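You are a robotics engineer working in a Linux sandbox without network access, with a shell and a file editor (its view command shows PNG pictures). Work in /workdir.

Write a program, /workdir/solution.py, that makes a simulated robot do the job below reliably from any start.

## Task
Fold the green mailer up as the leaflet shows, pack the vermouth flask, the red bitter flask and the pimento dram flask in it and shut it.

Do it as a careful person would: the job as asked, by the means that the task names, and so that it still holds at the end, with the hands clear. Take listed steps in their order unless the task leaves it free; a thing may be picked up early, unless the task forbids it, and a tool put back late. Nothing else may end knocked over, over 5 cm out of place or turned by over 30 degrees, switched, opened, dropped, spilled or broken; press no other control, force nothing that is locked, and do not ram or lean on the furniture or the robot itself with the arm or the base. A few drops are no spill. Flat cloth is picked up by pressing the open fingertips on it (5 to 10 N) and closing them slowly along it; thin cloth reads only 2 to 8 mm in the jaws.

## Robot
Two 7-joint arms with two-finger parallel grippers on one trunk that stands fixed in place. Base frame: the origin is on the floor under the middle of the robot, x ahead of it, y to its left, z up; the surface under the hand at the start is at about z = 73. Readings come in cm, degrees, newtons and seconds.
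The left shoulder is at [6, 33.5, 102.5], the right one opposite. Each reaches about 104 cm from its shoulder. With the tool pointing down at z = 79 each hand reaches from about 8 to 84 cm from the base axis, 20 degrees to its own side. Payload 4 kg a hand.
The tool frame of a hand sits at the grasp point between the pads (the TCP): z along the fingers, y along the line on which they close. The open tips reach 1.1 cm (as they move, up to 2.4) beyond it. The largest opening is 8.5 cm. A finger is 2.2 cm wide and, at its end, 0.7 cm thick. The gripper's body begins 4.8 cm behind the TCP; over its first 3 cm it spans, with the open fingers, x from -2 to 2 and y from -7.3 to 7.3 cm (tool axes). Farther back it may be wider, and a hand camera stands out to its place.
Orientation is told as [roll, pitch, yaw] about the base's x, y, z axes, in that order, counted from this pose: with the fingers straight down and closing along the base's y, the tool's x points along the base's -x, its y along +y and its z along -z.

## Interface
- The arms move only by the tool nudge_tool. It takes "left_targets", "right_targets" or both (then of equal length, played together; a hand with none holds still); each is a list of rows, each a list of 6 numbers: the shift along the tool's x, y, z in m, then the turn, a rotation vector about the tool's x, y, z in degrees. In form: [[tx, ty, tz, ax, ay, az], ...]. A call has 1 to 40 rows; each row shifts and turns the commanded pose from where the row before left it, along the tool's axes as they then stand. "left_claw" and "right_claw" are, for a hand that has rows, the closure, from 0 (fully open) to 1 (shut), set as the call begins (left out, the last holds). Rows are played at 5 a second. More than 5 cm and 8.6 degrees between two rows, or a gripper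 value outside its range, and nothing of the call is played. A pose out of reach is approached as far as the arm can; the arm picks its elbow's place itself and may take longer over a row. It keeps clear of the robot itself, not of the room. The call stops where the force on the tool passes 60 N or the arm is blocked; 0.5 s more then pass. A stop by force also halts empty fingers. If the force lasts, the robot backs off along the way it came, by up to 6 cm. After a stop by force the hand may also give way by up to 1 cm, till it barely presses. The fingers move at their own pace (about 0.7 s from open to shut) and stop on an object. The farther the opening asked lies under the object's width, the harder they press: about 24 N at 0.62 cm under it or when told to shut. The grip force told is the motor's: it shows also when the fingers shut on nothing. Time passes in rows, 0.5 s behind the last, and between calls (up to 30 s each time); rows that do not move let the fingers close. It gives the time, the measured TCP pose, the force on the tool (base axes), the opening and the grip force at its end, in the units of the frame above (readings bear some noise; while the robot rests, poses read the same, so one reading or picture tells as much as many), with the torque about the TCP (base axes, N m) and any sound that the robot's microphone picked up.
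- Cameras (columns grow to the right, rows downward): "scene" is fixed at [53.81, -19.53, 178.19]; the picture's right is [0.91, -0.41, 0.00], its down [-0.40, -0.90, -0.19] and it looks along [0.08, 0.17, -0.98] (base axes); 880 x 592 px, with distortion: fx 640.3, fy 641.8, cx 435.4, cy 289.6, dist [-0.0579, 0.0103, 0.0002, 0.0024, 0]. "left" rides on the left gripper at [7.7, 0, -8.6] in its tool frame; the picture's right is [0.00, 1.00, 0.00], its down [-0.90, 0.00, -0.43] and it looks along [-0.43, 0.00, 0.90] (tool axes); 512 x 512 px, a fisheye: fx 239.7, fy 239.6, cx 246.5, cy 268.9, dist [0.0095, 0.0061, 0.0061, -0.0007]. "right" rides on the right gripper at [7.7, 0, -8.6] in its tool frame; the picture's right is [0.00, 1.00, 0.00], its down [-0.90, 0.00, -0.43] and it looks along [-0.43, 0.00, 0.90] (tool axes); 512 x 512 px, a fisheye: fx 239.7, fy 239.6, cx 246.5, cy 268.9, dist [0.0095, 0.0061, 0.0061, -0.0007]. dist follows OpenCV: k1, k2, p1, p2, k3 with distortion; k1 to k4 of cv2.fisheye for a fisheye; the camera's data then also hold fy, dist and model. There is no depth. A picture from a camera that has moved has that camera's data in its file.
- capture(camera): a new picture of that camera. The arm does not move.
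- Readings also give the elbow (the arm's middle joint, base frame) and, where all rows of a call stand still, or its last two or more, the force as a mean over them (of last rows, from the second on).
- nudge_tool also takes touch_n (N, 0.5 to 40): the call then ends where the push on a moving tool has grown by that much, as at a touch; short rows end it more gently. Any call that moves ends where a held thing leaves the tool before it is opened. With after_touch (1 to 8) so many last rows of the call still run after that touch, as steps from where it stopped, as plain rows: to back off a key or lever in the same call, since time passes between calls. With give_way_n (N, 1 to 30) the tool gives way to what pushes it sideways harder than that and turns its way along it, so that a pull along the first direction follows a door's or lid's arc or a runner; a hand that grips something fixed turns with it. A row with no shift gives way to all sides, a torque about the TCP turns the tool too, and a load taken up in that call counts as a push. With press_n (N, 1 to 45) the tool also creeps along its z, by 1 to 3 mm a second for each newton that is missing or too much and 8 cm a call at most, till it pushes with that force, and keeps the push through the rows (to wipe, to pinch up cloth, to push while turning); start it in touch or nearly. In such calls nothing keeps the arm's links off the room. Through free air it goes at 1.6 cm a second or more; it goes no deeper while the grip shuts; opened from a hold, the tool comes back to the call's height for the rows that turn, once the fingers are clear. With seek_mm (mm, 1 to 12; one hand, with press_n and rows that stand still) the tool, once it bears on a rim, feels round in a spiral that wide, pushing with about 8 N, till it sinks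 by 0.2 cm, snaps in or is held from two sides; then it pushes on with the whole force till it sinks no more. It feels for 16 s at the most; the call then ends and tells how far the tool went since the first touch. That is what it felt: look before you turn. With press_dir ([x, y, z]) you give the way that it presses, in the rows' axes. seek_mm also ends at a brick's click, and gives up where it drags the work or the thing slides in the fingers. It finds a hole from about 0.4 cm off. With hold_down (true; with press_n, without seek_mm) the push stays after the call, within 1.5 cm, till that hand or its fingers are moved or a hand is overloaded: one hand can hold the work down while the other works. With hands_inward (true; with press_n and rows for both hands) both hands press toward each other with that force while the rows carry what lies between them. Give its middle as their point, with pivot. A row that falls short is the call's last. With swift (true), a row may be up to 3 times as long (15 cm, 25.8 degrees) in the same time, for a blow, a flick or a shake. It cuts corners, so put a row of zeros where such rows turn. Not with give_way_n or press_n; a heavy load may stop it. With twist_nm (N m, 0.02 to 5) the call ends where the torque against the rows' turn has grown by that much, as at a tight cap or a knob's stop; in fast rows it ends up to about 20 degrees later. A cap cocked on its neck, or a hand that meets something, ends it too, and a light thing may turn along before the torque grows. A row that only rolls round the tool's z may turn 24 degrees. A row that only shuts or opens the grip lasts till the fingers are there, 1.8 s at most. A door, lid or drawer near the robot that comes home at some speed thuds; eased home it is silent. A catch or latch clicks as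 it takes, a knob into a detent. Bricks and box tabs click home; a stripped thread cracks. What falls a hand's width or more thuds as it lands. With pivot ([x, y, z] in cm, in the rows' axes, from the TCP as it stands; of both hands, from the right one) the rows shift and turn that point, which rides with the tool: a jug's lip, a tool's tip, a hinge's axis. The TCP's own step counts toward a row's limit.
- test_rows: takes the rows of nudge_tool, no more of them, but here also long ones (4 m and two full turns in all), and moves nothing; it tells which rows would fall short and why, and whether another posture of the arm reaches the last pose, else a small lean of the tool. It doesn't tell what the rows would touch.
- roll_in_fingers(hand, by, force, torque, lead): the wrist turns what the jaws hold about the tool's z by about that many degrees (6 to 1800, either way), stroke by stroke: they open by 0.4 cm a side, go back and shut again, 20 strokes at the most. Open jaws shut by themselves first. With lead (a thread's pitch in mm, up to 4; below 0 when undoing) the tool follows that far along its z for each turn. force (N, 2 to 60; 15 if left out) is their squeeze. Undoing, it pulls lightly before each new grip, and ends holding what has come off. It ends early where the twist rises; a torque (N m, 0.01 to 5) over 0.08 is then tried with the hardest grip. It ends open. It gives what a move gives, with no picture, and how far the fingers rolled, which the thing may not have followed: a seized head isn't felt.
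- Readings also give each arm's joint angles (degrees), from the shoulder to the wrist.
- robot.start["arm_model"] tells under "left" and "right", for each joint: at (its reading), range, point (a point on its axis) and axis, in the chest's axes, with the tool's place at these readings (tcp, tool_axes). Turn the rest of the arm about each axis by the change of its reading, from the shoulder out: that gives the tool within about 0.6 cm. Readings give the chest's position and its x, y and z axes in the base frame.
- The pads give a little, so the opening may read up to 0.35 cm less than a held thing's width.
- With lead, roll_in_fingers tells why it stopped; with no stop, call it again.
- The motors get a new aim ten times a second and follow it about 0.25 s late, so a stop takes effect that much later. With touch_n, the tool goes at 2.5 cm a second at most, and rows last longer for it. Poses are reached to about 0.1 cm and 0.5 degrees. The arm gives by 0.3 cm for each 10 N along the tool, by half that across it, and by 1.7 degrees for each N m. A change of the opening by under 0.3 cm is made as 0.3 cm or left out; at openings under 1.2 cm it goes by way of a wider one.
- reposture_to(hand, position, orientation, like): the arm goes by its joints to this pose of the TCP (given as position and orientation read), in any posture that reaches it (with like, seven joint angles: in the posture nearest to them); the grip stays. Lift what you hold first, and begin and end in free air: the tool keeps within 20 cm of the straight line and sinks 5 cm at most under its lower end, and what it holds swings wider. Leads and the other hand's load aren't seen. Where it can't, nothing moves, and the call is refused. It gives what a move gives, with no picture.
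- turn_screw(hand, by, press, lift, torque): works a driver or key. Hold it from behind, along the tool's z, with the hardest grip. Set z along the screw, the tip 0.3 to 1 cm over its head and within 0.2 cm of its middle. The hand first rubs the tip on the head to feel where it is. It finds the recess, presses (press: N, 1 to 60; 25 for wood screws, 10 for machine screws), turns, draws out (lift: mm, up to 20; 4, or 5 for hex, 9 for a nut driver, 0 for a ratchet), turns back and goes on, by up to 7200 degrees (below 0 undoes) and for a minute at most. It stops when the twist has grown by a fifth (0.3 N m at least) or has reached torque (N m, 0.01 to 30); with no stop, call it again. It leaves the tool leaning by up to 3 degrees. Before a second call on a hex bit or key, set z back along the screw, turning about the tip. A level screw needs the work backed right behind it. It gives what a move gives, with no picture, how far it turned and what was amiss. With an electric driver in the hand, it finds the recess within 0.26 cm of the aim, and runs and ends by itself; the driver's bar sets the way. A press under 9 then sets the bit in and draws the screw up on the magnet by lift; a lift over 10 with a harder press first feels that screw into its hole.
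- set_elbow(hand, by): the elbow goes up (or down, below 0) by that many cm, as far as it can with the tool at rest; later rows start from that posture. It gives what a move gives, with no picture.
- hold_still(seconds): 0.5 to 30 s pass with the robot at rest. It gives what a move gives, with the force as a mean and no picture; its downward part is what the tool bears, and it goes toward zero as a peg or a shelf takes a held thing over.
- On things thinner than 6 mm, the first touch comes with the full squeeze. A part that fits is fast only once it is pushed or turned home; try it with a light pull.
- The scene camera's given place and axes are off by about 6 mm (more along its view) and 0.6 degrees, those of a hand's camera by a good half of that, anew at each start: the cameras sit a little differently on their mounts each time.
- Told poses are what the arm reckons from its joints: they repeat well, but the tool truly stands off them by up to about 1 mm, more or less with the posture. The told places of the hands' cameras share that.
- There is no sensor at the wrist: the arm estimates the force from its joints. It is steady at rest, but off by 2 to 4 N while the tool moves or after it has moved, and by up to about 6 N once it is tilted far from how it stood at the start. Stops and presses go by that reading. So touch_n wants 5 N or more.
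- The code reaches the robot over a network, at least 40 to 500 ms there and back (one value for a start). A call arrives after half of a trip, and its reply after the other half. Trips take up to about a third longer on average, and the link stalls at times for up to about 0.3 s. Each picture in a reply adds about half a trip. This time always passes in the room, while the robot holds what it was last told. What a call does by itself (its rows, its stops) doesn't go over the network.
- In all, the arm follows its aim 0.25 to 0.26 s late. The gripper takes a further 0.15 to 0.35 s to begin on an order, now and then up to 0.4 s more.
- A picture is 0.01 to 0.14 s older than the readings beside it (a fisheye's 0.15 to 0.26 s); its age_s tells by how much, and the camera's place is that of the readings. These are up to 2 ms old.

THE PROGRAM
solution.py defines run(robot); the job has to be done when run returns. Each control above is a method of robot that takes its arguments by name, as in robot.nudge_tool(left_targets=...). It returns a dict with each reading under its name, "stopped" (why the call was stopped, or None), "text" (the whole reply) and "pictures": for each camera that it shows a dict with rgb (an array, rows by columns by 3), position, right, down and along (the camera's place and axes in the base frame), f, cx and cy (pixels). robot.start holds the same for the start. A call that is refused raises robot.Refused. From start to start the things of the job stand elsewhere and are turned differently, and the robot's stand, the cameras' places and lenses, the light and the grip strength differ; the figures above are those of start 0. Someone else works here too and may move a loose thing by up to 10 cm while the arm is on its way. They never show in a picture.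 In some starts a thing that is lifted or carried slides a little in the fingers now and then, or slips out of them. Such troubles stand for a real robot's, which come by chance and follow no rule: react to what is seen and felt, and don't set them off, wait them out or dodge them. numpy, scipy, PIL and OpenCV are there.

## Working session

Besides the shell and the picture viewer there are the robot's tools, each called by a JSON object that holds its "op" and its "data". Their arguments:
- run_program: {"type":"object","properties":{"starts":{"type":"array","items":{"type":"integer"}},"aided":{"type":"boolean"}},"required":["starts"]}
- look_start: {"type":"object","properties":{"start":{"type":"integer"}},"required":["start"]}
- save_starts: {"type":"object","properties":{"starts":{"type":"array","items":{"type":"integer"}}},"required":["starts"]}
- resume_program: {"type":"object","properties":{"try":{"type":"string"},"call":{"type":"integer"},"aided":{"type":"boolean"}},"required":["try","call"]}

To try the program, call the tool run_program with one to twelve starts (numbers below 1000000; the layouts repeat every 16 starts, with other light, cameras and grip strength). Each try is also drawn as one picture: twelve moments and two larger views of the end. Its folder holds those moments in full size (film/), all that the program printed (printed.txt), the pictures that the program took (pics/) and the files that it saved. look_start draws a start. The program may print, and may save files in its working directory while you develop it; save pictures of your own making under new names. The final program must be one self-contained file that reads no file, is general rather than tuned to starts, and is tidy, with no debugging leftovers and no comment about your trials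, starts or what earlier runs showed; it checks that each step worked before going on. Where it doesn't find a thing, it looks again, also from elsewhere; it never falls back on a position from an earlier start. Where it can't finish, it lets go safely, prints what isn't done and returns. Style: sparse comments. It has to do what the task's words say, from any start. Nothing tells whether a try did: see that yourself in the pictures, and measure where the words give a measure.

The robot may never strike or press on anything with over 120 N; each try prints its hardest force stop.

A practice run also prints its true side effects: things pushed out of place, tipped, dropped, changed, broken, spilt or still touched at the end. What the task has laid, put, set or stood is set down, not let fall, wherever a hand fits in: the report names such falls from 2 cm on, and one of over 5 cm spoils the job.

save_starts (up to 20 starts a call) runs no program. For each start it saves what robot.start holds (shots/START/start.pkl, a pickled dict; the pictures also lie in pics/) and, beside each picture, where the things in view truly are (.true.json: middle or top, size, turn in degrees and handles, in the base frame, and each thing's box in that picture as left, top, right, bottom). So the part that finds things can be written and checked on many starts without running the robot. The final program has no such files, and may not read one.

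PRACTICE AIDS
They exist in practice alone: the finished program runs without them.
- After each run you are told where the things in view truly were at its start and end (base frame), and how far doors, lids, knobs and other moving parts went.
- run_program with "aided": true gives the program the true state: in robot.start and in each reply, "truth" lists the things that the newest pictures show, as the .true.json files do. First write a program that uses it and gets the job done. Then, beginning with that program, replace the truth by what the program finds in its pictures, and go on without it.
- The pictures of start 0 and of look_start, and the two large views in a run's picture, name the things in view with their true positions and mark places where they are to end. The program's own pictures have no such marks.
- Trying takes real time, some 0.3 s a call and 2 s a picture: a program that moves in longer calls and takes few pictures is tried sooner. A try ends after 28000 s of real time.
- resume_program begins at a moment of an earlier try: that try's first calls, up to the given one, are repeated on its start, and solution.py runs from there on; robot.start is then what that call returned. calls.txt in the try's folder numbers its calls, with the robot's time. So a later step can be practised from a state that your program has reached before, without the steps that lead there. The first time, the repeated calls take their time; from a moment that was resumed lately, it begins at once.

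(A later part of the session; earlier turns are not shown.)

```bash
cd /workdir; for k in 4 5 8; do echo "--- $k"; awk '/==== step 5/,/==== step 6/' runs/041_start$k/log.txt | awk '/pin_ears:1207/,/finish_side/' | cut -c1-170 | head -40; done
```

```text
--- 4
224 pin_ears:1207 l -13.1,-1.9,14.1 f-3,-1,2 w8.5 |  
225 pin_ears:1209 l -9.7,0.1,8.5 f-2,0,1 w8.5 |  
226 pin_ears:1210 l -9.6,0.1,6.8 f-2,-0,8 w8.6 | F=73 B=69 
227 pin_ears:1212 l -9.4,0.1,7.0 f-3,-1,6 w6.8 | F=85 B=81 lfe=99 lbe=95 
228 pin_ears:1212 l -9.1,0.0,7.1 f-2,-1,6 w5.1 | F=89 B=87 L=-1 lfe=102 
229 pin_ears:1209 l -9.6,0.1,9.5 f-1,-1,0 w5.3 | F=77 B=77 lfe=94 lbe=91 
230 pin_ears:1210 l -9.6,0.0,6.7 f-2,-1,8 w8.6 |  
231 pin_ears:1212 l -9.5,0.1,7.1 f-2,-2,8 w6.8 | F=88 B=87 lfe=98 lbe=94 
232 pin_ears:1212 l -9.2,0.0,7.2 f-4,-1,10 w5.1 | F=92 
233 pin_ears:1213 l -9.2,0.0,7.2 f-4,-2,19 w5.2 |  
## look n=236 t=423 sup 0.95 err -0.11,-0.02,-0.1 F 91/92 B 87/88 lfe 90/98
237 raise_side:1187 r 23.8,-0.0,5.8 f-0,1,2 w0.0 |  
238 raise_side:1188 r 14.1,0.1,11.1 f-0,2,2 w0.0 | ro=77 
239 roll_side:1225 r 13.4,-0.0,9.4 f-0,1,2 w5.3 | ro=87 rt=4 
240 roll_side:1233 r 8.5,0.1,6.8 f-0,1,5 w5.3 | ro=90 rt=67 ri=19 
241 roll_side:1235 l -9.3,-0.2,7.2 f-2,-1,3 w5.1 |  LEFT
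242 roll_side:1235 l -9.4,-0.1,7.8 f-1,-1,1 w5.1 | lfe=94 lbe=91 
243 roll_side:1236 l -9.4,-0.1,8.9 f-1,-1,0 w5.1 |  
244 roll_side:1237 r 9.6,0.0,7.5 f-1,1,4 w3.1 | rbe=98 ro=87 rt=71 ri=15 
245 roll_side:1238 r 8.3,0.1,7.1 f-1,-0,9 w3.2 | rfe=102 rbe=102 ro=93 rt=47 ri=70 
246 snap_tabs:1243 r 8.5,0.2,4.2 f-4,1,9 w3.2 | B=78 rfe=92 rbe=92 ri=103 
247 snap_tabs:1245 r 9.4,0.0,4.2 f0,1,-1 w2.2 g34 | rfe=89 rbe=89 ro=90 ri=114 box(38.6,17.4,73.2 y-85 t0) 
248 snap_tabs:1248 r 9.5,0.1,4.0 f7,-2,18 w1.4 g41 | rt=55 ri=117 
249 snap_tabs:1248 r 9.4,0.2,3.8 f8,-2,24 w0.9 g42 | rt=58 ri=122 box(38.7,18.0,73.2 y-85 t0) 
250 snap_tabs:1248 r 9.4,0.2,3.8 f11,-3,34 w0.9 g41 |  
251 snap_tabs:1250 r 9.1,0.0,3.6 f1,0,0 w1.7 | ri=114 
252 snap_tabs:1245 r 9.3,0.0,4.2 f-1,1,-1 w0.9 g42 | ri=121 box(38.6,18.1,73.8 y-85 t1) 
253 snap_tabs:1248 r 9.3,0.1,3.6 f2,1,12 w0.9 g43 | box(38.6,18.1,73.2 y-85 t0) 
254 snap_tabs:1248 r 9.3,0.1,3.6 f4,-2,20 w0.9 g43 |  
255 snap_tabs:1248 r 9.2,0.1,3.6 f6,-4,30 w0.9 g43 |  
256 snap_tabs:1250 r 9.2,0.0,3.6 f-1,0,-0 w1.7 | ri=113 
257 snap_tabs:1245 r 9.3,0.1,4.3 f-1,-0,-1 w0.9 g42 | ri=119 box(38.6,18.1,73.9 y-85 t1) 
258 snap_tabs:1248 r 9.3,0.1,3.6 f1,-2,8 w0.9 g42 | rt=60 box(38.6,18.1,73.2 y-85 t1) 
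259 snap_tabs:1248 r 9.3,0.1,3.6 f3,-2,18 w0.9 g43 |  
260 snap_tabs:1248 r 9.2,0.1,3.5 f6,-3,29 w0.9 g42 |  
261 snap_tabs:1250 r 9.2,0.0,3.7 f-2,1,-0 w1.7 | rt=58 ri=112 
262 snap_tabs:1253 r 9.4,0.1,3.7 f-2,0,1 w2.6 | B=82 ri=103 box(38.7,17.2,73.1 y-85 t0) 
263 snap_tabs:1254 r 9.4,0.0,11.6 f-0,-0,-1 w2.6 | lfe=88 lbe=88 lo=7 lt=4 rt=53 ri=101 box(38.7,16.2,77.7 y-85 t18) 
264 snap_tabs:1255 r 9.4,0.0,8.8 f1,-0,-1 w1.3 g38 | lo=1 rt=57 ri=119 box(38.5,17.4,76.1 y-85 t9) 
265 snap_tabs:1256 r 9.2,0.0,5.6 f-1,-0,-0 w0.9 g40 | rt=60 box(38.4,18.2,74.3 y-85 t2) 
--- 5
162 pin_ears:1207 l -13.0,-1.8,14.1 f2,1,2 w8.5 |  
163 pin_ears:1209 l -9.6,0.2,8.5 f1,1,0 w8.5 |  
164 pin_ears:1210 l -9.6,0.3,6.9 f1,2,10 w8.7 | F=72 
165 pin_ears:1212 l -9.4,0.2,7.0 f-1,2,6 w6.9 | F=84 B=82 lfe=90 lbe=94 
166 pin_ears:1212 l -9.1,0.2,7.1 f1,2,6 w5.3 | F=88 B=87 L=-2 lfe=94 lbe=98 
167 pin_ears:1209 l -9.6,0.2,9.5 f1,2,-1 w5.2 | F=78 B=78 lfe=87 lbe=91 
168 pin_ears:1210 l -9.5,0.2,6.8 f1,1,8 w8.5 |  
169 pin_ears:1212 l -9.4,0.3,7.1 f-0,-0,8 w6.6 | F=89 B=87 lbe=94 
170 pin_ears:1212 l -9.1,0.4,7.2 f-1,3,10 w5.1 | F=92 B=92 L=-9 lfe=91 lbe=100 
171 pin_ears:1213 l -9.0,0.3,7.2 f-3,0,20 w5.2 |  
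## look n=174 t=421 sup 0.97 err -0.17,-0.06,-0.0 F 91/92 B 91/92 lbe 92/100
175 raise_side:1187 r 23.7,-0.0,5.9 f2,1,-0 w0.0 |  
176 raise_side:1188 r 14.1,-0.1,11.1 f1,0,-0 w0.0 | ro=76 
177 roll_side:1225 r 13.5,0.0,9.4 f1,1,-1 w5.2 | ro=86 rt=4 
178 roll_side:1233 r 8.6,-0.0,6.8 f2,0,4 w5.3 | ro=90 rt=65 ri=21 
179 roll_side:1235 l -9.1,0.3,7.2 f1,2,9 w5.0 |  
180 roll_side:1236 l -9.1,0.2,7.5 f1,0,2 w5.0 | lfe=87 lbe=94 LEFT
181 roll_side:1236 l -9.0,0.3,8.3 f1,3,-0 w5.3 | lbe=91 rt=68 
182 roll_side:1237 r 9.7,0.0,7.5 f-1,1,2 w3.1 | ro=85 rt=74 ri=18 box(40.8,15.5,73.1 y-86 t0) 
183 roll_side:1238 r 9.0,-0.0,7.4 f1,3,5 w3.1 | rfe=102 ro=89 rt=65 ri=36 LEFT
184 roll_side:1238 r 8.6,0.0,6.5 f-2,2,4 w3.1 | rfe=95 rt=54 ri=76 
185 snap_tabs:1243 r 8.7,0.2,3.9 f-2,1,9 w3.2 | F=79 rfe=90 rbe=90 rt=48 ri=104 box(41.0,14.9,73.1 y-86 t0) 
186 snap_tabs:1245 r 9.4,-0.0,4.0 f-1,1,0 w2.1 g30 | ri=114 
187 snap_tabs:1248 r 9.4,0.1,3.7 f2,-2,16 w1.7 g21 | rt=54 
188 snap_tabs:1248 r 9.5,0.2,3.5 f6,-1,24 w0.9 g31 | rt=59 ri=121 
189 snap_tabs:1248 r 9.5,0.2,3.5 f9,-5,34 w0.9 g31 |  
190 snap_tabs:1250 r 9.2,-0.0,3.5 f0,0,1 w1.8 | F=82 ri=113 
191 snap_tabs:1245 r 9.5,-0.0,4.1 f-1,-0,-3 w0.9 g32 | ri=120 box(41.0,15.2,74.2 y-86 t1) 
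192 snap_tabs:1248 r 9.5,-0.0,3.0 f-1,-0,3 w0.9 g33 | box(41.0,15.2,73.2 y-86 t0) 
193 snap_tabs:1248 r 9.5,-0.0,2.9 f2,-3,15 w0.9 g33 |  
194 snap_tabs:1248 r 9.5,-0.0,2.9 f5,-5,25 w0.9 g33 |  
195 snap_tabs:1250 r 9.2,0.0,3.4 f0,1,-0 w1.8 | ri=112 
196 snap_tabs:1245 r 9.5,0.0,4.0 f-0,1,-0 w0.9 g33 | ri=119 box(41.0,15.2,74.0 y-86 t1) 
197 snap_tabs:1248 r 9.5,0.0,3.0 f-1,1,4 w0.9 g32 | rt=61 box(41.0,15.2,73.2 y-86 t0) 
198 snap_tabs:1248 r 9.4,0.0,3.0 f2,-2,17 w0.9 g32 |  
199 snap_tabs:1248 r 9.4,0.0,3.0 f5,-4,27 w0.9 g32 |  
200 snap_tabs:1250 r 9.3,0.0,3.4 f-1,-0,-0 w1.8 | ri=111 
201 snap_tabs:1253 r 9.5,0.0,3.5 f-1,0,-0 w2.7 | rt=57 ri=103 box(41.0,14.4,73.2 y-86 t0) 
202 snap_tabs:1254 r 9.5,0.0,11.5 f-0,-0,1 w2.7 | lfe=80 lbe=85 lo=8 lt=4 rt=53 ri=99 box(41.2,13.3,77.3 y-86 t18) 
203 snap_tabs:1255 r 9.5,0.0,8.7 f1,1,0 w1.2 g30 | lo=2 lt=2 rt=57 ri=118 box(41.1,14.6,75.7 y-86 t8) 
--- 8
196 pin_ears:1207 l -12.9,-1.9,14.1 f2,2,1 w8.5 |  
197 pin_ears:1209 l -9.6,0.0,8.6 f1,0,2 w8.5 |  
198 pin_ears:1210 l -9.5,0.2,6.9 f0,-1,8 w8.6 |  
199 pin_ears:1212 l -9.4,0.1,7.2 f1,2,6 w6.7 | F=81 B=80 lfe=95 lbe=96 
200 pin_ears:1212 l -9.1,0.1,7.2 f1,2,5 w5.2 | F=87 B=87 L=-2 lfe=99 lbe=100 
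201 pin_ears:1209 l -9.5,0.1,9.7 f0,1,1 w5.1 | F=78 B=78 lfe=91 lbe=92 
202 pin_ears:1210 l -9.6,0.0,6.8 f0,1,2 w8.5 |  
203 pin_ears:1212 l -9.3,0.1,7.1 f0,0,5 w6.8 | F=84 B=84 
204 pin_ears:1212 l -9.0,0.2,7.3 f0,1,4 w5.1 | F=90 B=90 L=-7 lbe=97 
205 pin_ears:1213 l -9.0,0.3,7.1 f-2,-1,20 w5.3 | F=92 L=-11 
## look n=208 t=405 sup 0.93 err 0.06,0.00,0.3 F 91/92 B 91/92
209 raise_side:1187 r 23.7,-0.1,5.9 f2,1,1 w0.0 |  
210 raise_side:1188 r 14.1,0.1,11.1 f2,3,3 w0.0 | lfe=94 ro=77 
211 roll_side:1225 r 13.5,-0.0,9.5 f2,1,1 w5.2 | ro=86 rt=4 
212 roll_side:1233 r 8.6,0.1,6.9 f1,0,4 w5.2 | ro=90 rt=57 ri=30 
213 roll_side:1235 l -9.0,0.3,7.2 f-0,2,11 w5.2 |  
214 roll_side:1236 l -9.0,0.1,7.3 f0,3,4 w5.1 |  
215 roll_side:1237 r 9.8,0.0,7.4 f2,0,3 w3.2 | ro=87 rt=65 ri=27 
216 roll_side:1238 r 8.7,0.0,6.6 f0,-0,5 w3.1 | ro=90 rt=95 
217 snap_tabs:1243 r 8.9,0.1,3.5 f-2,3,1 w3.1 | B=87 rfe=89 rbe=89 rt=98 ri=56 box(43.0,13.6,73.1 y-89 t0) 
218 snap_tabs:1245 r 9.6,0.0,4.2 f2,-0,-1 w0.9 g36 | rt=72 ri=108 
219 snap_tabs:1248 r 9.5,0.1,4.0 f6,-4,21 w0.9 g36 |  
220 snap_tabs:1248 r 9.5,0.1,4.0 f10,-7,32 w0.9 g36 |  
221 snap_tabs:1248 r 9.5,0.1,4.0 f12,-9,40 w0.9 g35 |  
222 snap_tabs:1250 r 9.2,0.1,3.6 f1,1,2 w1.7 | rt=75 ri=104 
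223 snap_tabs:1245 r 9.5,0.0,4.1 f-4,2,-3 w0.9 g36 | lfe=97 
224 snap_tabs:1248 r 9.5,0.1,3.6 f4,-2,10 w0.9 g36 | box(43.0,14.0,73.1 y-88 t0) 
225 snap_tabs:1248 r 9.5,0.1,3.6 f7,-5,21 w0.9 g35 |  
226 snap_tabs:1248 r 9.5,0.1,3.6 f9,-6,30 w0.9 g35 |  
227 snap_tabs:1250 r 9.3,0.1,3.6 f1,1,2 w1.7 | rt=78 ri=101 
228 snap_tabs:1245 r 9.5,0.0,4.1 f0,1,-3 w0.9 g36 |  
229 snap_tabs:1248 r 9.5,0.0,3.6 f2,-3,13 w0.9 g36 |  
230 snap_tabs:1248 r 9.5,0.0,3.6 f5,-4,26 w0.9 g36 |  
231 snap_tabs:1248 r 9.5,0.0,3.6 f7,-7,33 w0.9 g36 |  
232 snap_tabs:1250 r 9.3,0.0,3.6 f-1,1,1 w1.7 |  
233 snap_tabs:1253 r 9.5,0.0,3.5 f-2,1,1 w2.6 |  
234 snap_tabs:1254 r 9.5,-0.0,11.7 f-1,2,1 w2.6 |  
235 snap_tabs:1255 r 9.5,-0.1,8.8 f-1,-2,2 w0.0 |  
236 snap_tabs:1256 r 9.4,0.1,8.1 f6,-4,36 w0.0 | rt=93 ri=87  heard: click, click
237 snap_tabs:1257 |  
```

```bash
cd /workdir; for k in 14; do echo "--- $k"; awk '/==== step 3/,/==== step 6/' runs/041_start$k/log.txt | cut -c1-190 | head -110; done
```

```text
--- 14
==== step 3 from call 123 [-87, 82, -107, 112, 40, 71, 161] [-40, 40, -77, 131, 25, 6, 140]
124 pin_base:792 r 5.3,-2.0,14.9 f-3,3,-0 w0.0 |  
125 pin:778 r 3.3,-1.1,3.3 f-2,-0,0 w0.0 |  
126 pin:779 r 3.3,-1.0,2.8 f10,-6,36 w0.0 |  
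## look n=129 t=298 sup 0.90 err 0.13,0.12,0.4 F 106/77
130 fold_ears:1167 l -24.0,-5.9,11.4 f-2,1,-2 w0.0 |  
131 fold_ears:1172 l -15.4,-8.2,3.6 f-1,1,-2 w0.0 |  
132 fold_ears:1173 l -8.5,-2.6,3.7 f-1,2,-1 w0.0 | F=69 lfe=138 
133 fold_ears:1174 |  
134 fold_ears:1175 l -19.5,0.1,4.5 f-0,1,-1 w0.0 | lfe=82 
135 fold_ears:1172 l -15.5,9.5,3.6 f-1,1,-2 w0.0 |  
136 fold_ears:1173 l -8.6,4.1,3.6 f-2,1,-2 w0.0 | B=68 lbe=156 
137 fold_ears:1174 |  
138 fold_ears:1175 l -19.6,0.1,4.4 f-0,2,-1 w0.0 | lbe=92 
139 fold_ears:1177 l -21.1,-2.6,22.7 f0,1,-2 w0.0 |  
140 unpin:787 r 3.4,-0.9,2.8 f3,-3,18 w0.0 |  
141 unpin:788 r 22.2,-3.7,21.8 f-2,0,-2 w0.0 |  
## look n=144 t=342 sup 0.97 err 0.01,0.05,0.2 F 69/? B 66/? lfe 67/82 lbe 94/92
==== step 4 from call 144 [-87, 85, -111, 112, 43, 74, 158] [-39, 40, -77, 131, 38, 6, 127]
145 pin_base:792 l -5.4,-1.9,14.9 f-1,1,-1 w0.0 |  
146 pin:778 l -3.3,-0.9,3.2 f-0,1,-1 w0.0 |  
147 pin:779 l -3.4,-0.9,2.8 f-3,-2,35 w0.0 |  
## look n=150 t=354 sup 0.91 err -0.01,0.07,0.3 lfe 67/82
151 fold_ears:1167 r 24.0,-6.1,11.3 f-2,2,2 w0.0 |  
152 fold_ears:1172 r 15.4,-9.8,3.5 f1,0,1 w0.0 |  
153 fold_ears:1173 r 8.6,-4.4,3.6 f-1,3,1 w0.0 | rfe=162 
154 fold_ears:1174 |  
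155 fold_ears:1175 r 19.3,-0.1,4.3 f-1,-0,1 w0.0 | rfe=96 
156 fold_ears:1172 r 15.3,9.8,3.5 f-2,-0,-0 w0.0 |  
157 fold_ears:1173 r 8.4,4.3,3.5 f-0,2,-0 w0.0 | rbe=161 
158 fold_ears:1174 |  
159 fold_ears:1175 r 19.4,-0.1,4.4 f-2,1,1 w0.0 | rbe=95 
160 fold_ears:1177 r 22.1,-3.4,22.6 f-2,0,1 w0.0 |  
161 unpin:787 l -3.5,-0.8,2.9 f-3,1,8 w0.0 |  
162 unpin:788 l -21.1,-2.5,22.2 f-1,1,-2 w0.0 |  
## look n=165 t=400 sup 0.98 err 0.01,0.08,0.2 F 68/? B 68/? lfe 67/82 rfe 89/96 rbe 97/95
==== step 5 from call 165 [-87, 85, -110, 112, 43, 73, 158] [-40, 41, -79, 130, 36, 8, 129]
166 pin_base:792 l -5.4,-2.0,15.0 f-0,3,-1 w0.0 |  
167 pin:778 l -3.4,-1.0,3.2 f-0,0,-2 w0.0 |  
168 pin:779 l -3.5,-1.1,2.8 f-4,-3,35 w0.0 |  
## look n=171 t=411 sup 0.91 err 0.00,0.03,0.2 lfe 67/82 rfe 89/96
172 lift_side:1195 r 22.9,-0.0,16.3 f1,2,-1 w5.6 |  
173 lift_edge:1067 r 23.4,-0.1,3.9 f-1,2,-2 w5.6 |  
174 lift_edge:1068 r 23.0,-0.1,2.0 f1,1,1 w5.6 |  
175 lift_edge:1083 r 15.9,-0.1,11.1 f-1,2,-2 w5.6 | ro=58 rt=9 ri=8 
176 lift_edge:1086 r 25.4,0.0,3.8 f-1,2,-2 w5.6 | ro=26 rt=1 ri=1 
177 raise_side:1187 r 24.8,-0.0,3.5 f-1,1,1 w0.0 |  
178 raise_side:1188 r 11.9,-0.1,11.2 f0,1,2 w0.0 | ro=87 rt=6 ri=6 
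179 lift_side:1198 |  
180 lift_side:1199 r 22.3,-3.3,22.7 f-1,-1,-1 w0.0 | ro=46 
181 unpin:787 l -3.6,-1.0,2.9 f-4,-0,8 w0.0 |  
182 unpin:788 l -21.0,-2.3,22.3 f0,1,-2 w0.0 | rt=1 ri=1 
## look n=185 t=449 sup 0.98 err 0.00,0.14,0.1 lfe 67/82 rfe 89/96 ro 46/46
186 pin_ears:1207 l -13.0,-1.8,14.1 f1,2,-0 w8.5 |  
187 pin_ears:1209 l -9.6,0.2,8.6 f-2,0,0 w8.5 |  
188 pin_ears:1210 l -9.6,0.3,6.9 f-1,1,8 w8.6 | F=72 B=71 
189 pin_ears:1212 l -9.4,0.2,7.1 f-1,2,5 w6.8 | F=83 B=83 lfe=85 lbe=96 
190 pin_ears:1212 l -9.1,0.2,7.1 f-1,1,5 w5.0 | F=88 B=87 L=-3 lfe=88 lbe=98 
191 pin_ears:1209 l -9.6,0.1,9.6 f-0,1,-1 w5.2 | F=77 B=78 lfe=82 lbe=93 
192 pin_ears:1210 l -9.6,0.1,6.8 f0,-0,6 w8.6 |  
193 pin_ears:1212 l -9.4,0.2,7.2 f-0,-1,7 w6.6 | F=88 B=87 lfe=84 lbe=96 
194 pin_ears:1212 l -9.2,0.3,7.2 f-1,1,8 w5.2 | F=92 B=92 L=-10 lfe=87 lbe=100 
195 pin_ears:1213 l -9.2,0.3,7.2 f-1,-2,19 w5.3 |  
## look n=198 t=472 sup 0.97 err 0.04,0.08,0.2 F 90/92 B 91/92 lfe 67/87 lbe 94/100
199 raise_side:1187 r 23.6,0.1,5.8 f-0,1,0 w0.0 |  
200 raise_side:1188 r 14.0,-0.0,11.0 f0,1,-0 w0.0 | ro=78 
201 roll_side:1225 r 13.4,-0.1,9.4 f0,1,0 w5.2 | ro=88 rt=4 
202 roll_side:1233 r 8.5,-0.1,6.8 f1,2,4 w5.3 | ro=90 rt=65 ri=22 
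203 roll_side:1235 l -9.2,0.3,7.3 f0,1,7 w5.2 |  
204 roll_side:1236 l -9.2,0.1,7.5 f1,-1,0 w5.2 | lfe=82 lbe=94 LEFT
205 roll_side:1236 l -9.3,0.3,8.4 f-0,-0,0 w5.2 |  
206 roll_side:1237 r 9.6,-0.1,7.5 f-1,-0,2 w3.1 | rt=70 ri=18 box(42.0,17.8,73.1 y-89 t0) 
207 roll_side:1238 r 8.4,-0.0,7.0 f-1,2,5 w3.1 | rfe=101 rbe=101 rt=48 ri=70 
208 snap_tabs:1243 r 8.4,0.1,4.3 f-4,2,10 w3.2 | B=78 rfe=93 rbe=93 ri=101 
209 snap_tabs:1245 r 9.4,-0.1,4.3 f0,2,-3 w1.3 g30 | rfe=90 rbe=90 rt=54 ri=120 
210 snap_tabs:1248 r 9.3,-0.0,4.0 f3,1,13 w0.9 g28 | rt=58 
211 snap_tabs:1248 r 9.3,-0.0,4.0 f8,-3,25 w0.9 g28 |  
212 snap_tabs:1248 r 9.3,-0.0,3.8 f9,-3,30 w0.9 g27 | rt=61 
213 snap_tabs:1250 r 9.1,-0.1,3.7 f-1,1,-3 w1.8 | F=82 rt=58 ri=113 
214 snap_tabs:1245 r 9.4,-0.0,4.3 f-2,1,-3 w0.9 g38 | lbe=91 rt=60 ri=119 box(42.0,17.8,74.1 y-89 t1) 
215 snap_tabs:1248 r 9.3,-0.1,3.2 f-2,1,1 w0.9 g37 | box(41.9,17.9,73.2 y-89 t0) 
216 snap_tabs:1248 r 9.3,-0.1,3.2 f0,-1,13 w0.9 g38 |  
217 snap_tabs:1248 r 9.3,-0.1,3.2 f3,-3,22 w0.9 g38 |  
218 snap_tabs:1250 r 9.2,-0.1,3.7 f-2,1,-3 w1.7 | rt=58 ri=112 
219 snap_tabs:1245 r 9.5,-0.1,4.2 f-2,0,-5 w0.9 g38 | rt=60 ri=120 box(42.0,17.7,74.0 y-89 t0) 
220 snap_tabs:1248 r 9.3,-0.1,3.3 f-2,-2,4 w0.9 g38 | box(42.0,17.9,73.2 y-88 t0) 
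221 snap_tabs:1248 r 9.3,-0.1,3.3 f-0,-3,12 w0.9 g38 |  
222 snap_tabs:1248 r 9.3,-0.0,3.3 f2,-5,22 w0.9 g38 |  
223 snap_tabs:1250 r 9.2,-0.1,3.7 f-2,1,-2 w1.8 | ri=112 
224 snap_tabs:1253 r 9.4,-0.1,3.7 f-2,2,-2 w2.7 | rt=55 ri=104 box(42.0,17.0,73.1 y-88 t0) 
225 snap_tabs:1254 r 9.5,-0.2,11.7 f-1,1,-0 w2.7 | lfe=77 lbe=83 lo=7 lt=4 ro=87 rt=47 ri=93 box(42.0,15.9,76.7 y-87 t15) 
226 snap_tabs:1255 r 9.3,0.0,8.8 f-1,0,0 w0.0 | lo=0 lt=1 rfe=86 rbe=87 ro=52 rt=38 ri=72 box(42.0,18.5,73.1 y-87 t0) 
227 snap_tabs:1256 r 8.7,0.1,8.3 f-0,-4,33 w0.0 | rfe=97 rbe=98 ro=57 ri=75 
228 snap_tabs:1257 |  
229 snap_tabs:1258 r 9.0,0.1,8.3 f-2,-0,16 w0.0 | rfe=92 rbe=93 ro=53 rt=41 
230 finish_side:1270 r 22.5,-3.5,21.7 f-3,1,-1 w0.0 | F=77 L=-1 
231 unpin:787 l -9.2,0.3,9.4 f0,0,-1 w5.2 |  
232 unpin:788 l -21.0,-2.5,22.7 f0,1,-2 w5.2 | rfe=88 ro=51 rt=38 ri=70 
## look n=235 t=542 sup 0.96 err 0.03,0.13,-0.5 B 78/? lfe 67/77 lbe 94/83 ro 49/51 rt 55/38 ri 45/70
236 pin_ears:1207 l -12.9,-1.9,14.1 f0,0,-0 w8.5 |  
237 pin_ears:1209 l -9.6,0.1,8.6 f0,1,-1 w8.5 |  
238 pin_ears:1210 l -9.7,0.2,6.8 f-1,1,5 w8.6 |  
239 pin_ears:1212 l -9.4,0.2,7.2 f-1,1,7 w6.9 | F=85 B=85 lfe=81 lbe=87 
240 pin_ears:1212 l -9.1,0.3,7.3 f-1,2,6 w5.3 | F=91 B=91 L=-9 lfe=85 lbe=94 
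241 pin_ears:1209 l -9.6,0.2,9.5 f-2,2,-0 w5.2 | F=77 B=78 L=-1 lfe=82 
242 pin_ears:1210 l -9.6,0.2,6.8 f-2,1,6 w8.6 |  
243 pin_ears:1212 l -9.4,0.3,7.2 f-3,1,8 w6.6 | F=88 B=86 lfe=84 
244 pin_ears:1212 l -9.1,0.4,7.4 f-2,2,3 w5.0 | F=81 L=-5 lbe=100 LEFT
245 pin_ears:1212 l -9.1,0.4,7.5 f-2,2,2 w5.2 | F=77 L=-2 LEFT
246 pin_ears:1212 l -9.1,0.3,7.3 f-2,2,10 w5.2 | B=89 L=-6 
```

```bash
cd /workdir; awk '/def pin_ears/,/def pin_wall/' dev/p4_job.v034; ls runs | tail -40 | tr '\n' ' '
```

```text
    def pin_ears(self, s):
        """Pressing the ears of one end down pulls the front and back walls upright."""
        turn = CAM_IN[s]
        self.arms.travel(s, [tip((13 * s, -2, 13), turn, JAWS), tip((9.6 * s, 0, 8), turn, JAWS)], JAWS)
        self.arms.move(s, [tip((9.6 * s, 0, 5.7), turn, JAWS)])
        for width, x, z in ((7, 9.4, 5.5), (5.5, 9.1, 5.2), (4, 8.8, 4.7)):
            self.arms.move(s, [tip((x * s, 0, z), turn, width)] * 2, width)
        self.arms.press(s, self.arms.pose(s), 25, hold_down=True)
        if self.look({"front": 91, "back": 91}) > 1.2 or min(self.box["front"], self.box["back"]) < 84:
            raise Failed("the walls are not held upright")

    def roll_side(self, s, attempt):
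        """Rolls the side wall over the ears and snaps its tabs into the base."""
        arms, first = self.arms, -s not in self.rolled()
        if first:
            self.pin_ears(-s)
        else:
            self.pin_base(-s)
        start = max(self.box[SIDE[s] + " outer"] - 12, 18)
        stages = [(15, 48, 4.8), (30, 41, 4.8), (45, 35, 4.8), (70, 33, 4.2), (90, 27, 4.2)]
        if self.box[SIDE[s] + " inner"] < 20:
            self.raise_side(s, start, 80)
            behind = jaws_rolling(s, 0, 55, 4.6)
            arms.move(s, [shifted(behind, 2.2 * s * X)] * 3 + [behind], 5.2)
        else:
            # A wall that has sprung back is bent already: the outer finger stands it up again.
            path = [jaws_at_wall(s, 58, 5.2, 4.4 * sin, 9.95 + 4.4 * cos)
                    for cos, sin in map(cos_sin, np.linspace(min(start, 45), 90, 6))]
            arms.travel(s, [shifted(path[0], 10 * s * X + 3 * Z)], 5.2)
            arms.move(s, path)
            stages = stages[3:]
        arms.move(s, [jaws_rolling(s, *stage) for stage in stages])
        if first:
            arms.move(-s, [shifted(arms.pose(-s), 0.6 * Z)])
            arms.move(-s, [shifted(arms.local(arms.measured(-s)), 1.1 * Z)])
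        arms.move(s, [jaws_rolling(s, 92, 27, 2.3, 3.1)], 3.1)
        arms.move(s, [jaws_rolling(s, 115, 18, 2.5, 3.1), jaws_at_wall(s, 5, 3.1, 4)])
        arms.move(s, [jaws_at_wall(s, 0, 3.1, z) for z in (2.6, 0.9, 0.9)] + [jaws_at_wall(s, 0, 2, 1.1)])
        clicks = arms.clicks
        for _ in range(3):
            arms.move(s, [jaws_at_wall(s, 0, w, z)
                          for w, z in ((1.6, 1.3), (1.2, 1.5), *[(0.95, 1.8)] * 3)], 0)
            for z in (0.6, 0, -0.5):
                if arms.clicks > clicks or arms.play({s: [jaws_at_wall(s, 0, 0.95, z)] * 2}, {}):
                    break
            arms.move(s, [jaws_at_wall(s, 0, 1.4, 1.2)] * 3, 1.7)
            if arms.clicks > clicks:
                break
        arms.move(s, [jaws_at_wall(s, 0, 0.95, 1.2)] * 2, 2.6)
        arms.travel(s, [shifted(arms.pose(s), 8 * Z)])
        arms.travel(s, [tip((9.45 * s, 0, z), CAM_FRONT) for z in (9, 8, 7.5, 6.4)], 0)
        arms.press(s, tip((9.45 * s, 0, 6), CAM_FRONT), 35)
        arms.wait(3)
        arms.let_up(s)
        self.rest(s, shifted(arms.pose(s), 4 * Z))
        self.unpin(-s, np.array([-6 * s, -2, 12]))

    # ------------------------------------------------------------ shutting

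    def pin_wall(self, s):
021_start1 022_start1 023_start1 024_start1 025_start1 026_start1 027_start1 028_start1 029_start1 030_start1 031_start0 031_start1 031_start4 031_start5 032_start0 032_start1 032_start4 032_start5 033_start0 033_start1 033_start2 033_start4 034_start0 034_start14 034_start2 034_start3 034_start4 034_start5 035_start1 036_start1 037_start1 038_start1 039_start1 040_start1 041_start0 041_start14 041_start3 041_start4 041_start5 041_start8 
```

```bash
cd /workdir; for d in runs/033* runs/034*; do echo "--- $d"; awk '/==== step 5/,/==== step 6/' $d/log.txt | awk '/pin_ears/,/^## NONE/' | grep -v '^##' | cut -c1-130 | head -26; done
```

```text
--- runs/033_start0
180 pin_ears:1112 l -9.6,0.1,9.0 f-1,-1,0 w8.5 |  
181 pin_ears:1113 l -9.6,0.1,7.0 f-1,-2,5 w8.6 | B=66 
182 pin_ears:1115 l -9.5,0.1,7.4 f-1,-0,5 w7.0 | F=79 B=74 lbe=96 
183 pin_ears:1115 l -9.2,0.1,7.4 f-2,-2,5 w5.3 | F=87 B=83 lfe=97 lbe=101 
184 pin_ears:1115 l -8.8,0.1,7.2 f-1,-1,7 w3.9 | B=89 L=-4 lbe=106 
185 pin_ears:1116 l -8.7,0.2,6.3 f-0,-2,17 w4.3 | F=92 L=-9 
189 raise_side:1094 r 23.9,0.0,5.8 f1,1,-0 w0.0 |  
190 raise_side:1095 r 14.3,-0.1,11.1 f-0,-2,-0 w0.0 | ro=75 
191 roll_side:1129 r 13.6,-0.0,9.4 f1,-0,0 w5.2 | ro=85 rt=5 
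192 roll_side:1130 r 8.8,-0.0,6.8 f1,-1,4 w5.2 | ro=90 rt=67 ri=20 
193 roll_side:1133 l -8.7,0.3,5.2 f-0,2,10 w4.6 |  
194 roll_side:1134 l -8.7,0.3,4.8 f-1,-4,16 w5.4 |  
195 roll_side:1135 r 9.9,-0.0,7.4 f-0,-1,2 w3.2 | ro=86 rt=76 ri=16 
196 roll_side:1136 r 8.7,0.0,6.5 f0,-0,4 w3.1 | ro=90 rt=98 ri=22 
197 roll_side:1137 r 9.0,0.0,3.4 f-4,0,0 w3.2 | B=86 rfe=90 rbe=90 ri=62 
198 roll_side:1140 r 9.7,-0.0,4.1 f1,-1,-1 w1.0 g24 | lfe=95 lbe=102 rt=70 ri=110 
199 roll_side:1143 r 9.7,0.0,3.9 f6,-5,19 w1.0 g24 |  
200 roll_side:1143 r 9.7,0.0,3.9 f9,-8,28 w1.0 g24 |  
201 roll_side:1143 r 9.7,0.1,3.5 f8,-6,30 w1.0 g24 |  
202 roll_side:1145 r 9.4,0.0,3.5 f-1,0,1 w1.7 |  
203 roll_side:1140 r 9.6,0.0,4.0 f-1,1,-3 w0.9 g24 |  
204 roll_side:1143 r 9.6,0.1,3.7 f3,-2,14 w0.9 g24 |  
205 roll_side:1143 r 9.6,0.1,3.7 f6,-5,25 w0.9 g24 | F=83 
206 roll_side:1143 r 9.6,0.1,3.5 f7,-6,30 w0.9 g24 | lfe=97 
207 roll_side:1145 r 9.4,-0.0,3.5 f0,0,-0 w1.7 | box(54.0,7.1,73.1 y-97 t0) 
208 roll_side:1140 r 9.6,0.0,4.0 f-3,1,-4 w1.0 g24 |  
--- runs/033_start1
191 pin_ears:1112 l -9.5,-0.1,9.1 f-1,3,1 w8.5 |  
192 pin_ears:1113 l -9.5,0.0,7.0 f-2,1,8 w8.5 |  
193 pin_ears:1115 l -9.3,-0.0,7.3 f-0,2,7 w7.1 | F=78 B=75 lfe=96 lbe=97 
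194 pin_ears:1115 l -9.1,-0.0,7.3 f-3,3,5 w5.3 | F=87 B=84 lfe=100 lbe=100 
195 pin_ears:1115 l -8.7,0.0,7.1 f-0,2,7 w3.8 | F=91 B=88 L=-1 lfe=105 
196 pin_ears:1116 l -8.6,0.0,6.5 f0,1,19 w4.1 | B=92 L=-9 
200 raise_side:1094 r 23.7,0.1,6.0 f0,2,2 w0.0 | lfe=102 
201 raise_side:1095 r 14.2,0.1,11.2 f0,2,-0 w0.0 | ro=76 
202 roll_side:1129 r 13.4,0.1,9.5 f1,2,-0 w5.2 | ro=86 
203 roll_side:1130 r 8.6,0.0,6.9 f1,0,4 w5.2 | ro=90 rt=67 ri=19 
204 roll_side:1133 l -8.6,-0.0,5.3 f1,-1,13 w4.4 |  
205 roll_side:1134 l -8.6,-0.0,5.1 f-0,-1,26 w4.7 g12 | rt=70 
206 roll_side:1135 r 9.7,0.1,7.5 f-0,-0,0 w3.0 | rt=74 ri=13 
207 roll_side:1136 r 9.2,0.1,7.7 f2,-1,4 w3.2 | ro=88 rt=79 LEFT
208 roll_side:1136 r 8.6,0.1,6.6 f1,1,3 w3.1 | rt=98 ri=21 
209 roll_side:1137 r 8.8,0.0,3.4 f-5,-2,-1 w3.1 | rbe=92 ri=60 
210 roll_side:1140 r 9.6,0.1,4.1 f3,1,-1 w0.9 g34 | rfe=90 rt=70 ri=110 box(42.4,14.6,73.3 y-87 t1) 
211 roll_side:1143 r 9.5,0.1,3.8 f7,-4,16 w0.9 g34 |  
212 roll_side:1143 r 9.5,0.1,3.8 f9,-6,27 w0.9 g33 |  
213 roll_side:1143 r 9.4,0.1,3.8 f12,-7,37 w0.9 g34 |  
214 roll_side:1145 r 9.2,0.0,3.5 f1,-1,1 w1.7 | rt=73 ri=106 
215 roll_side:1140 r 9.4,0.0,4.1 f-3,1,-3 w0.9 g34 |  
216 roll_side:1143 r 9.5,0.1,3.6 f4,-2,12 w0.9 g34 |  
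217 roll_side:1143 r 9.5,0.1,3.6 f7,-4,24 w0.9 g34 |  
218 roll_side:1143 r 9.4,0.1,3.6 f9,-6,32 w0.9 g34 |  
219 roll_side:1145 r 9.2,0.1,3.6 f1,-1,0 w1.7 |  
--- runs/033_start2
165 pin_ears:1112 l -9.6,-0.0,9.1 f-1,-0,1 w8.5 |  
166 pin_ears:1113 l -9.6,-0.0,7.0 f-1,1,5 w8.6 |  
167 pin_ears:1115 l -9.3,0.0,7.3 f-1,-1,5 w6.9 | F=76 B=75 
168 pin_ears:1115 l -9.0,0.0,7.4 f-1,1,5 w5.3 | F=80 B=83 lfe=93 lbe=99 
169 pin_ears:1115 l -8.7,0.1,7.2 f-1,1,7 w3.9 | F=85 B=89 L=-5 lfe=96 lbe=105 
170 pin_ears:1116 l -8.7,0.1,6.3 f-1,-1,16 w4.3 | F=92 L=-8 
174 raise_side:1094 r 23.7,-0.1,5.9 f0,-0,-2 w0.0 |  
175 raise_side:1095 r 14.1,-0.1,11.1 f2,-1,-1 w0.0 | ro=77 
176 roll_side:1129 r 13.4,-0.0,9.4 f1,1,-2 w5.2 | ro=87 rt=4 
177 roll_side:1130 r 8.6,0.0,6.8 f-0,-1,2 w5.2 | ro=90 rt=66 ri=20 
178 roll_side:1133 l -8.7,0.0,5.1 f-0,-1,12 w4.9 |  
179 roll_side:1134 l -8.7,0.0,4.8 f-2,-3,18 w5.4 |  
180 roll_side:1135 r 9.7,-0.0,7.5 f-0,-2,-1 w3.2 | ro=88 rt=73 ri=16 
181 roll_side:1136 r 8.6,0.1,6.5 f1,-1,2 w3.1 | ro=90 rt=98 ri=20 
182 roll_side:1137 r 8.8,-0.0,3.4 f-3,-1,-2 w3.2 | rbe=93 ri=59 
183 roll_side:1140 r 9.6,0.0,4.1 f4,-1,-2 w0.9 g26 | lbe=102 rfe=90 rbe=90 rt=72 ri=108 
184 roll_side:1143 r 9.6,0.0,3.8 f8,-5,17 w0.9 g26 |  
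185 roll_side:1143 r 9.6,0.0,3.8 f10,-7,27 w0.9 g26 |  
186 roll_side:1143 r 9.6,0.0,3.6 f12,-8,34 w0.9 g26 | rt=81 ri=100  heard: click, click
187 roll_side:1145 r 9.3,-0.0,3.6 f1,-1,-2 w1.7 |  
188 roll_side:1148 r 9.5,-0.1,3.6 f-0,-0,-1 w2.6 |  
189 roll_side:1149 r 9.5,-0.1,11.6 f-0,-0,0 w2.6 |  
190 roll_side:1150 r 9.4,-0.1,8.8 f1,-0,0 w0.0 |  
191 roll_side:1151 r 9.4,-0.1,8.1 f8,-7,34 w0.0 | rt=94 ri=86 
192 roll_side:1152 |  
193 roll_side:1153 r 9.4,-0.1,8.1 f4,-4,18 w0.0 |  
--- runs/033_start4
--- runs/034_start0
188 pin_ears:1198 l -9.7,-0.1,9.0 f-1,-1,0 w8.5 |  
189 pin_ears:1199 l -9.7,-0.0,7.0 f-1,-0,6 w8.6 |  
190 pin_ears:1201 l -9.4,0.0,7.4 f-3,1,4 w7.1 | F=76 B=72 lbe=96 
191 pin_ears:1201 l -9.1,-0.0,7.4 f-2,-1,5 w5.4 | F=85 B=82 lfe=96 lbe=100 
192 pin_ears:1201 l -8.8,0.0,7.2 f-1,1,7 w4.0 | F=88 B=88 L=-2 lfe=99 lbe=104 
193 pin_ears:1202 l -8.8,0.4,6.7 f-2,1,22 w4.3 | F=92 B=92 L=-12 
197 raise_side:1180 r 23.8,-0.1,5.8 f0,-0,2 w0.0 |  
198 raise_side:1181 r 14.2,-0.0,11.2 f0,-1,0 w0.0 | ro=76 
199 roll_side:1218 r 13.5,-0.1,9.5 f1,-0,0 w5.2 | ro=86 rt=4 
200 roll_side:1226 r 8.6,-0.1,6.9 f-1,-0,5 w5.3 | ro=90 rt=61 ri=25 
201 roll_side:1228 l -8.8,0.4,6.7 f-1,3,16 w4.2 |  
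202 roll_side:1229 l -8.8,0.2,6.8 f-2,1,11 w4.2 | rt=64 
203 roll_side:1230 r 9.7,-0.1,7.4 f-1,0,2 w3.2 | ro=87 rt=70 ri=20 
204 roll_side:1231 r 8.6,-0.1,6.6 f1,0,4 w3.1 | ro=90 rt=98 
205 roll_side:1232 r 8.9,-0.1,3.5 f-4,1,0 w3.2 | rfe=92 ri=60 
206 roll_side:1235 r 9.6,-0.1,4.2 f1,1,-0 w0.9 g24 | lfe=96 rbe=90 rt=70 ri=110 
207 roll_side:1238 r 9.5,-0.1,4.0 f6,-2,16 w0.9 g24 |  
208 roll_side:1238 r 9.5,-0.1,3.9 f8,-4,26 w1.0 g23 | rt=74 ri=106 
209 roll_side:1238 r 9.5,-0.0,3.6 f10,-5,30 w1.0 g24 | rt=80 ri=100  heard: click, click
210 roll_side:1240 r 9.3,-0.2,3.6 f-0,1,1 w1.8 |  
211 roll_side:1243 r 9.5,-0.1,3.6 f-1,1,1 w2.6 |  
212 roll_side:1244 r 9.5,-0.1,11.7 f1,1,0 w2.6 |  
213 roll_side:1245 r 9.4,-0.1,8.8 f1,0,1 w0.0 |  
214 roll_side:1246 r 9.4,-0.1,8.1 f8,-7,35 w0.0 | rt=94 ri=86 
215 roll_side:1247 |  
216 roll_side:1248 r 9.4,-0.1,8.2 f3,-4,17 w0.0 |  
--- runs/034_start14
189 pin_ears:1198 l -9.6,0.1,9.0 f-1,0,-2 w8.5 |  
190 pin_ears:1199 l -9.6,0.1,7.0 f-1,0,5 w8.6 |  
191 pin_ears:1201 l -9.4,0.0,7.3 f-2,0,5 w6.8 | F=80 B=78 lfe=90 lbe=97 
192 pin_ears:1201 l -9.2,0.1,7.4 f-1,-1,4 w5.4 | F=86 B=84 lfe=93 lbe=100 
193 pin_ears:1201 l -8.8,0.1,7.1 f-1,-0,6 w3.0 | F=91 B=88 L=-2 lbe=103 
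194 pin_ears:1202 l -8.8,0.1,6.0 f-0,-1,12 w4.3 | B=91 L=-8 
198 raise_side:1180 r 23.6,-0.0,5.9 f1,1,1 w0.0 |  
199 raise_side:1181 r 14.1,0.0,11.2 f0,2,0 w0.0 | ro=77 
200 roll_side:1218 r 13.4,0.0,9.4 f-0,1,1 w5.2 | ro=87 rt=4 
201 roll_side:1226 r 8.6,0.1,6.8 f-0,3,4 w5.2 | ro=91 rt=40 ri=49 
202 roll_side:1228 l -8.9,0.0,5.3 f0,-1,12 w4.5 |  
203 roll_side:1229 l -8.9,0.0,5.3 f-0,-1,15 w4.6 |  
204 roll_side:1230 r 9.7,0.1,7.5 f-1,2,4 w3.0 | rt=42 
205 roll_side:1231 r 9.1,0.1,7.0 f-1,-0,3 w3.2 | rt=58 ri=53 LEFT
206 roll_side:1231 r 8.6,-0.0,6.4 f-1,2,2 w3.1 | rt=72 
207 roll_side:1232 r 8.9,-0.1,3.4 f-4,2,-2 w3.1 | rfe=91 rbe=91 rt=98 ri=61 
208 roll_side:1235 r 9.6,-0.0,4.0 f1,2,-3 w0.9 g38 | rt=70 ri=110 
209 roll_side:1238 r 9.5,0.0,3.8 f5,-0,13 w0.9 g38 |  
210 roll_side:1238 r 9.5,0.0,3.8 f8,-4,25 w0.9 g37 |  
211 roll_side:1238 r 9.5,0.0,3.8 f10,-4,33 w0.9 g38 |  
212 roll_side:1240 r 9.2,-0.1,3.5 f-2,1,-2 w1.7 | rt=74 ri=105 
213 roll_side:1235 r 9.4,0.0,4.0 f-2,2,-5 w0.9 g38 |  
214 roll_side:1238 r 9.5,0.0,3.5 f2,-1,8 w0.9 g38 |  
215 roll_side:1238 r 9.5,0.0,3.5 f6,-4,20 w0.9 g38 |  
216 roll_side:1238 r 9.5,0.0,3.5 f8,-6,28 w0.9 g38 |  
217 roll_side:1240 r 9.2,-0.1,3.5 f-2,1,-3 w1.7 |  
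--- runs/034_start2
172 pin_ears:1198 l -9.6,-0.0,9.1 f-0,0,0 w8.5 |  
173 pin_ears:1199 l -9.6,-0.0,7.0 f-1,-0,6 w8.6 |  
174 pin_ears:1201 l -9.4,0.0,7.3 f-1,-1,6 w6.7 | F=79 B=75 lfe=93 lbe=97 
175 pin_ears:1201 l -9.1,-0.0,7.3 f-1,-0,6 w5.5 | F=85 B=82 lfe=97 lbe=102 
176 pin_ears:1201 l -8.8,-0.0,7.1 f-0,-1,7 w3.8 | F=91 B=88 L=-3 lfe=101 lbe=106 
177 pin_ears:1202 l -8.8,0.4,6.6 f-1,3,17 w4.5 | F=85 B=92 L=-12 lfe=96 
181 raise_side:1180 r 23.7,-0.1,5.9 f0,-0,-1 w0.0 |  
182 raise_side:1181 r 14.1,-0.0,11.1 f1,-1,-2 w0.0 | ro=77 
183 roll_side:1218 r 13.5,0.0,9.5 f2,0,-2 w5.2 | ro=87 rt=4 
184 roll_side:1226 r 8.6,0.0,6.9 f1,-1,2 w5.3 | ro=90 rt=58 ri=28 
185 roll_side:1228 l -8.7,0.3,6.7 f-2,1,16 w4.3 |  
186 roll_side:1229 l -8.7,-0.1,6.8 f-0,1,7 w4.1 | rt=61 
187 roll_side:1230 r 9.7,0.0,7.4 f0,-1,0 w3.2 | rt=66 ri=23 
188 roll_side:1231 r 8.6,0.1,6.7 f2,-1,4 w3.1 | rfe=96 rt=79 ri=40 
189 roll_side:1232 r 9.0,0.0,3.4 f-2,-1,-1 w3.1 | rfe=89 rbe=90 rt=85 ri=75 
190 roll_side:1235 r 9.5,0.0,4.1 f0,-1,-5 w0.9 g26 | rt=70 ri=110 
191 roll_side:1238 r 9.5,0.0,3.7 f5,-5,13 w0.9 g26 |  
192 roll_side:1238 r 9.5,0.0,3.7 f8,-6,25 w0.9 g26 |  
193 roll_side:1238 r 9.5,0.1,3.6 f10,-8,32 w0.9 g26 | rt=77 ri=103 
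194 roll_side:1240 r 9.3,0.1,3.5 f1,-0,-2 w1.7 |  
195 roll_side:1235 r 9.5,0.0,4.0 f-1,-0,-4 w0.9 g26 |  
196 roll_side:1238 r 9.5,0.0,3.7 f4,-2,12 w0.9 g26 |  
197 roll_side:1238 r 9.5,0.0,3.7 f7,-5,23 w0.9 g26 |  
198 roll_side:1238 r 9.5,0.0,3.6 f8,-7,31 w0.9 g25 | rt=80 ri=101  heard: click, click
199 roll_side:1240 r 9.3,0.0,3.6 f2,0,-1 w1.7 |  
200 roll_side:1243 r 9.5,0.1,3.6 f1,0,-2 w2.6 |  
--- runs/034_start3
--- runs/034_start4
--- runs/034_start5
165 pin_ears:1198 l -9.7,0.0,9.1 f0,4,0 w8.5 |  
166 pin_ears:1199 l -9.7,0.0,7.0 f-0,2,4 w8.5 |  
167 pin_ears:1201 l -9.5,0.0,7.3 f0,1,5 w6.8 | F=80 B=76 lfe=85 lbe=94 
168 pin_ears:1201 l -9.2,0.1,7.4 f-1,-0,7 w5.4 | F=88 B=82 lfe=90 lbe=98 
169 pin_ears:1201 l -8.9,-0.1,7.3 f0,-2,11 w4.1 | F=92 lfe=94 
170 pin_ears:1202 l -8.9,-0.1,7.2 f-1,-3,24 w4.2 |  
>> roll the right wall in: the walls are not held upright
174 withdraw:748 l -8.9,-0.3,6.7 f-1,-3,15 w5.9 | B=85 
175 withdraw:749 l -8.9,-0.1,13.2 f2,2,1 w5.6 | F=79 B=78 lfe=82 lbe=91 LEFT
176 withdraw:749 l -9.0,-0.1,14.3 f2,2,1 w5.6 |  
177 withdraw:753 l -8.9,-0.0,25.0 f0,3,2 w5.6 |  
178 rest_upright:737 l -21.8,-2.4,24.3 f4,-0,2 w5.6 |  
179 rest_upright:738 l -23.4,-0.8,22.7 f2,0,-0 w5.6 |  
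183 pin_ears:1198 l -9.6,-0.0,9.0 f1,0,3 w8.5 |  
184 pin_ears:1199 l -9.6,-0.1,6.8 f2,1,4 w8.5 |  
185 pin_ears:1201 l -9.4,-0.0,7.2 f1,3,3 w7.1 | F=81 B=81 
186 pin_ears:1201 l -9.1,-0.0,7.3 f-1,2,5 w5.5 | F=89 B=88 L=-3 lfe=86 
187 pin_ears:1201 l -8.8,-0.2,7.3 f0,-3,13 w4.1 | F=92 B=80 L=-0 lfe=90 
188 pin_ears:1202 l -8.8,-0.2,7.3 f1,-4,25 w4.1 |  
>> roll the right wall in: the walls are not held upright
192 withdraw:748 l -8.9,-0.5,6.8 f1,-3,16 w5.8 |  
193 withdraw:749 l -8.9,-0.2,13.2 f2,2,0 w5.5 | F=79 lfe=82 LEFT
194 withdraw:749 l -8.8,-0.3,14.3 f2,3,0 w5.5 |  
195 withdraw:753 l -8.8,-0.3,25.0 f1,1,-0 w5.5 |  
196 rest_upright:737 l -21.8,-2.7,24.4 f4,1,1 w5.5 |  
197 rest_upright:738 l -23.5,-1.0,22.6 f2,2,-2 w5.5 |  
```

```bash
cd /workdir; grep -n -i -B2 -A22 "def roll" dev/k_lib.py | head -90; for r in 022 023 024; do echo "-- $r"; ls runs/${r}_start1; done | head -30
```

```text
-- 022
calls.txt
film
film.png
log.txt
pics
printed.txt
replies.pkl
solution.py
-- 023
calls.txt
film
film.png
log.txt
pics
printed.txt
replies.pkl
solution.py
-- 024
calls.txt
film
film.png
log.txt
pics
printed.txt
replies.pkl
solution.py
```

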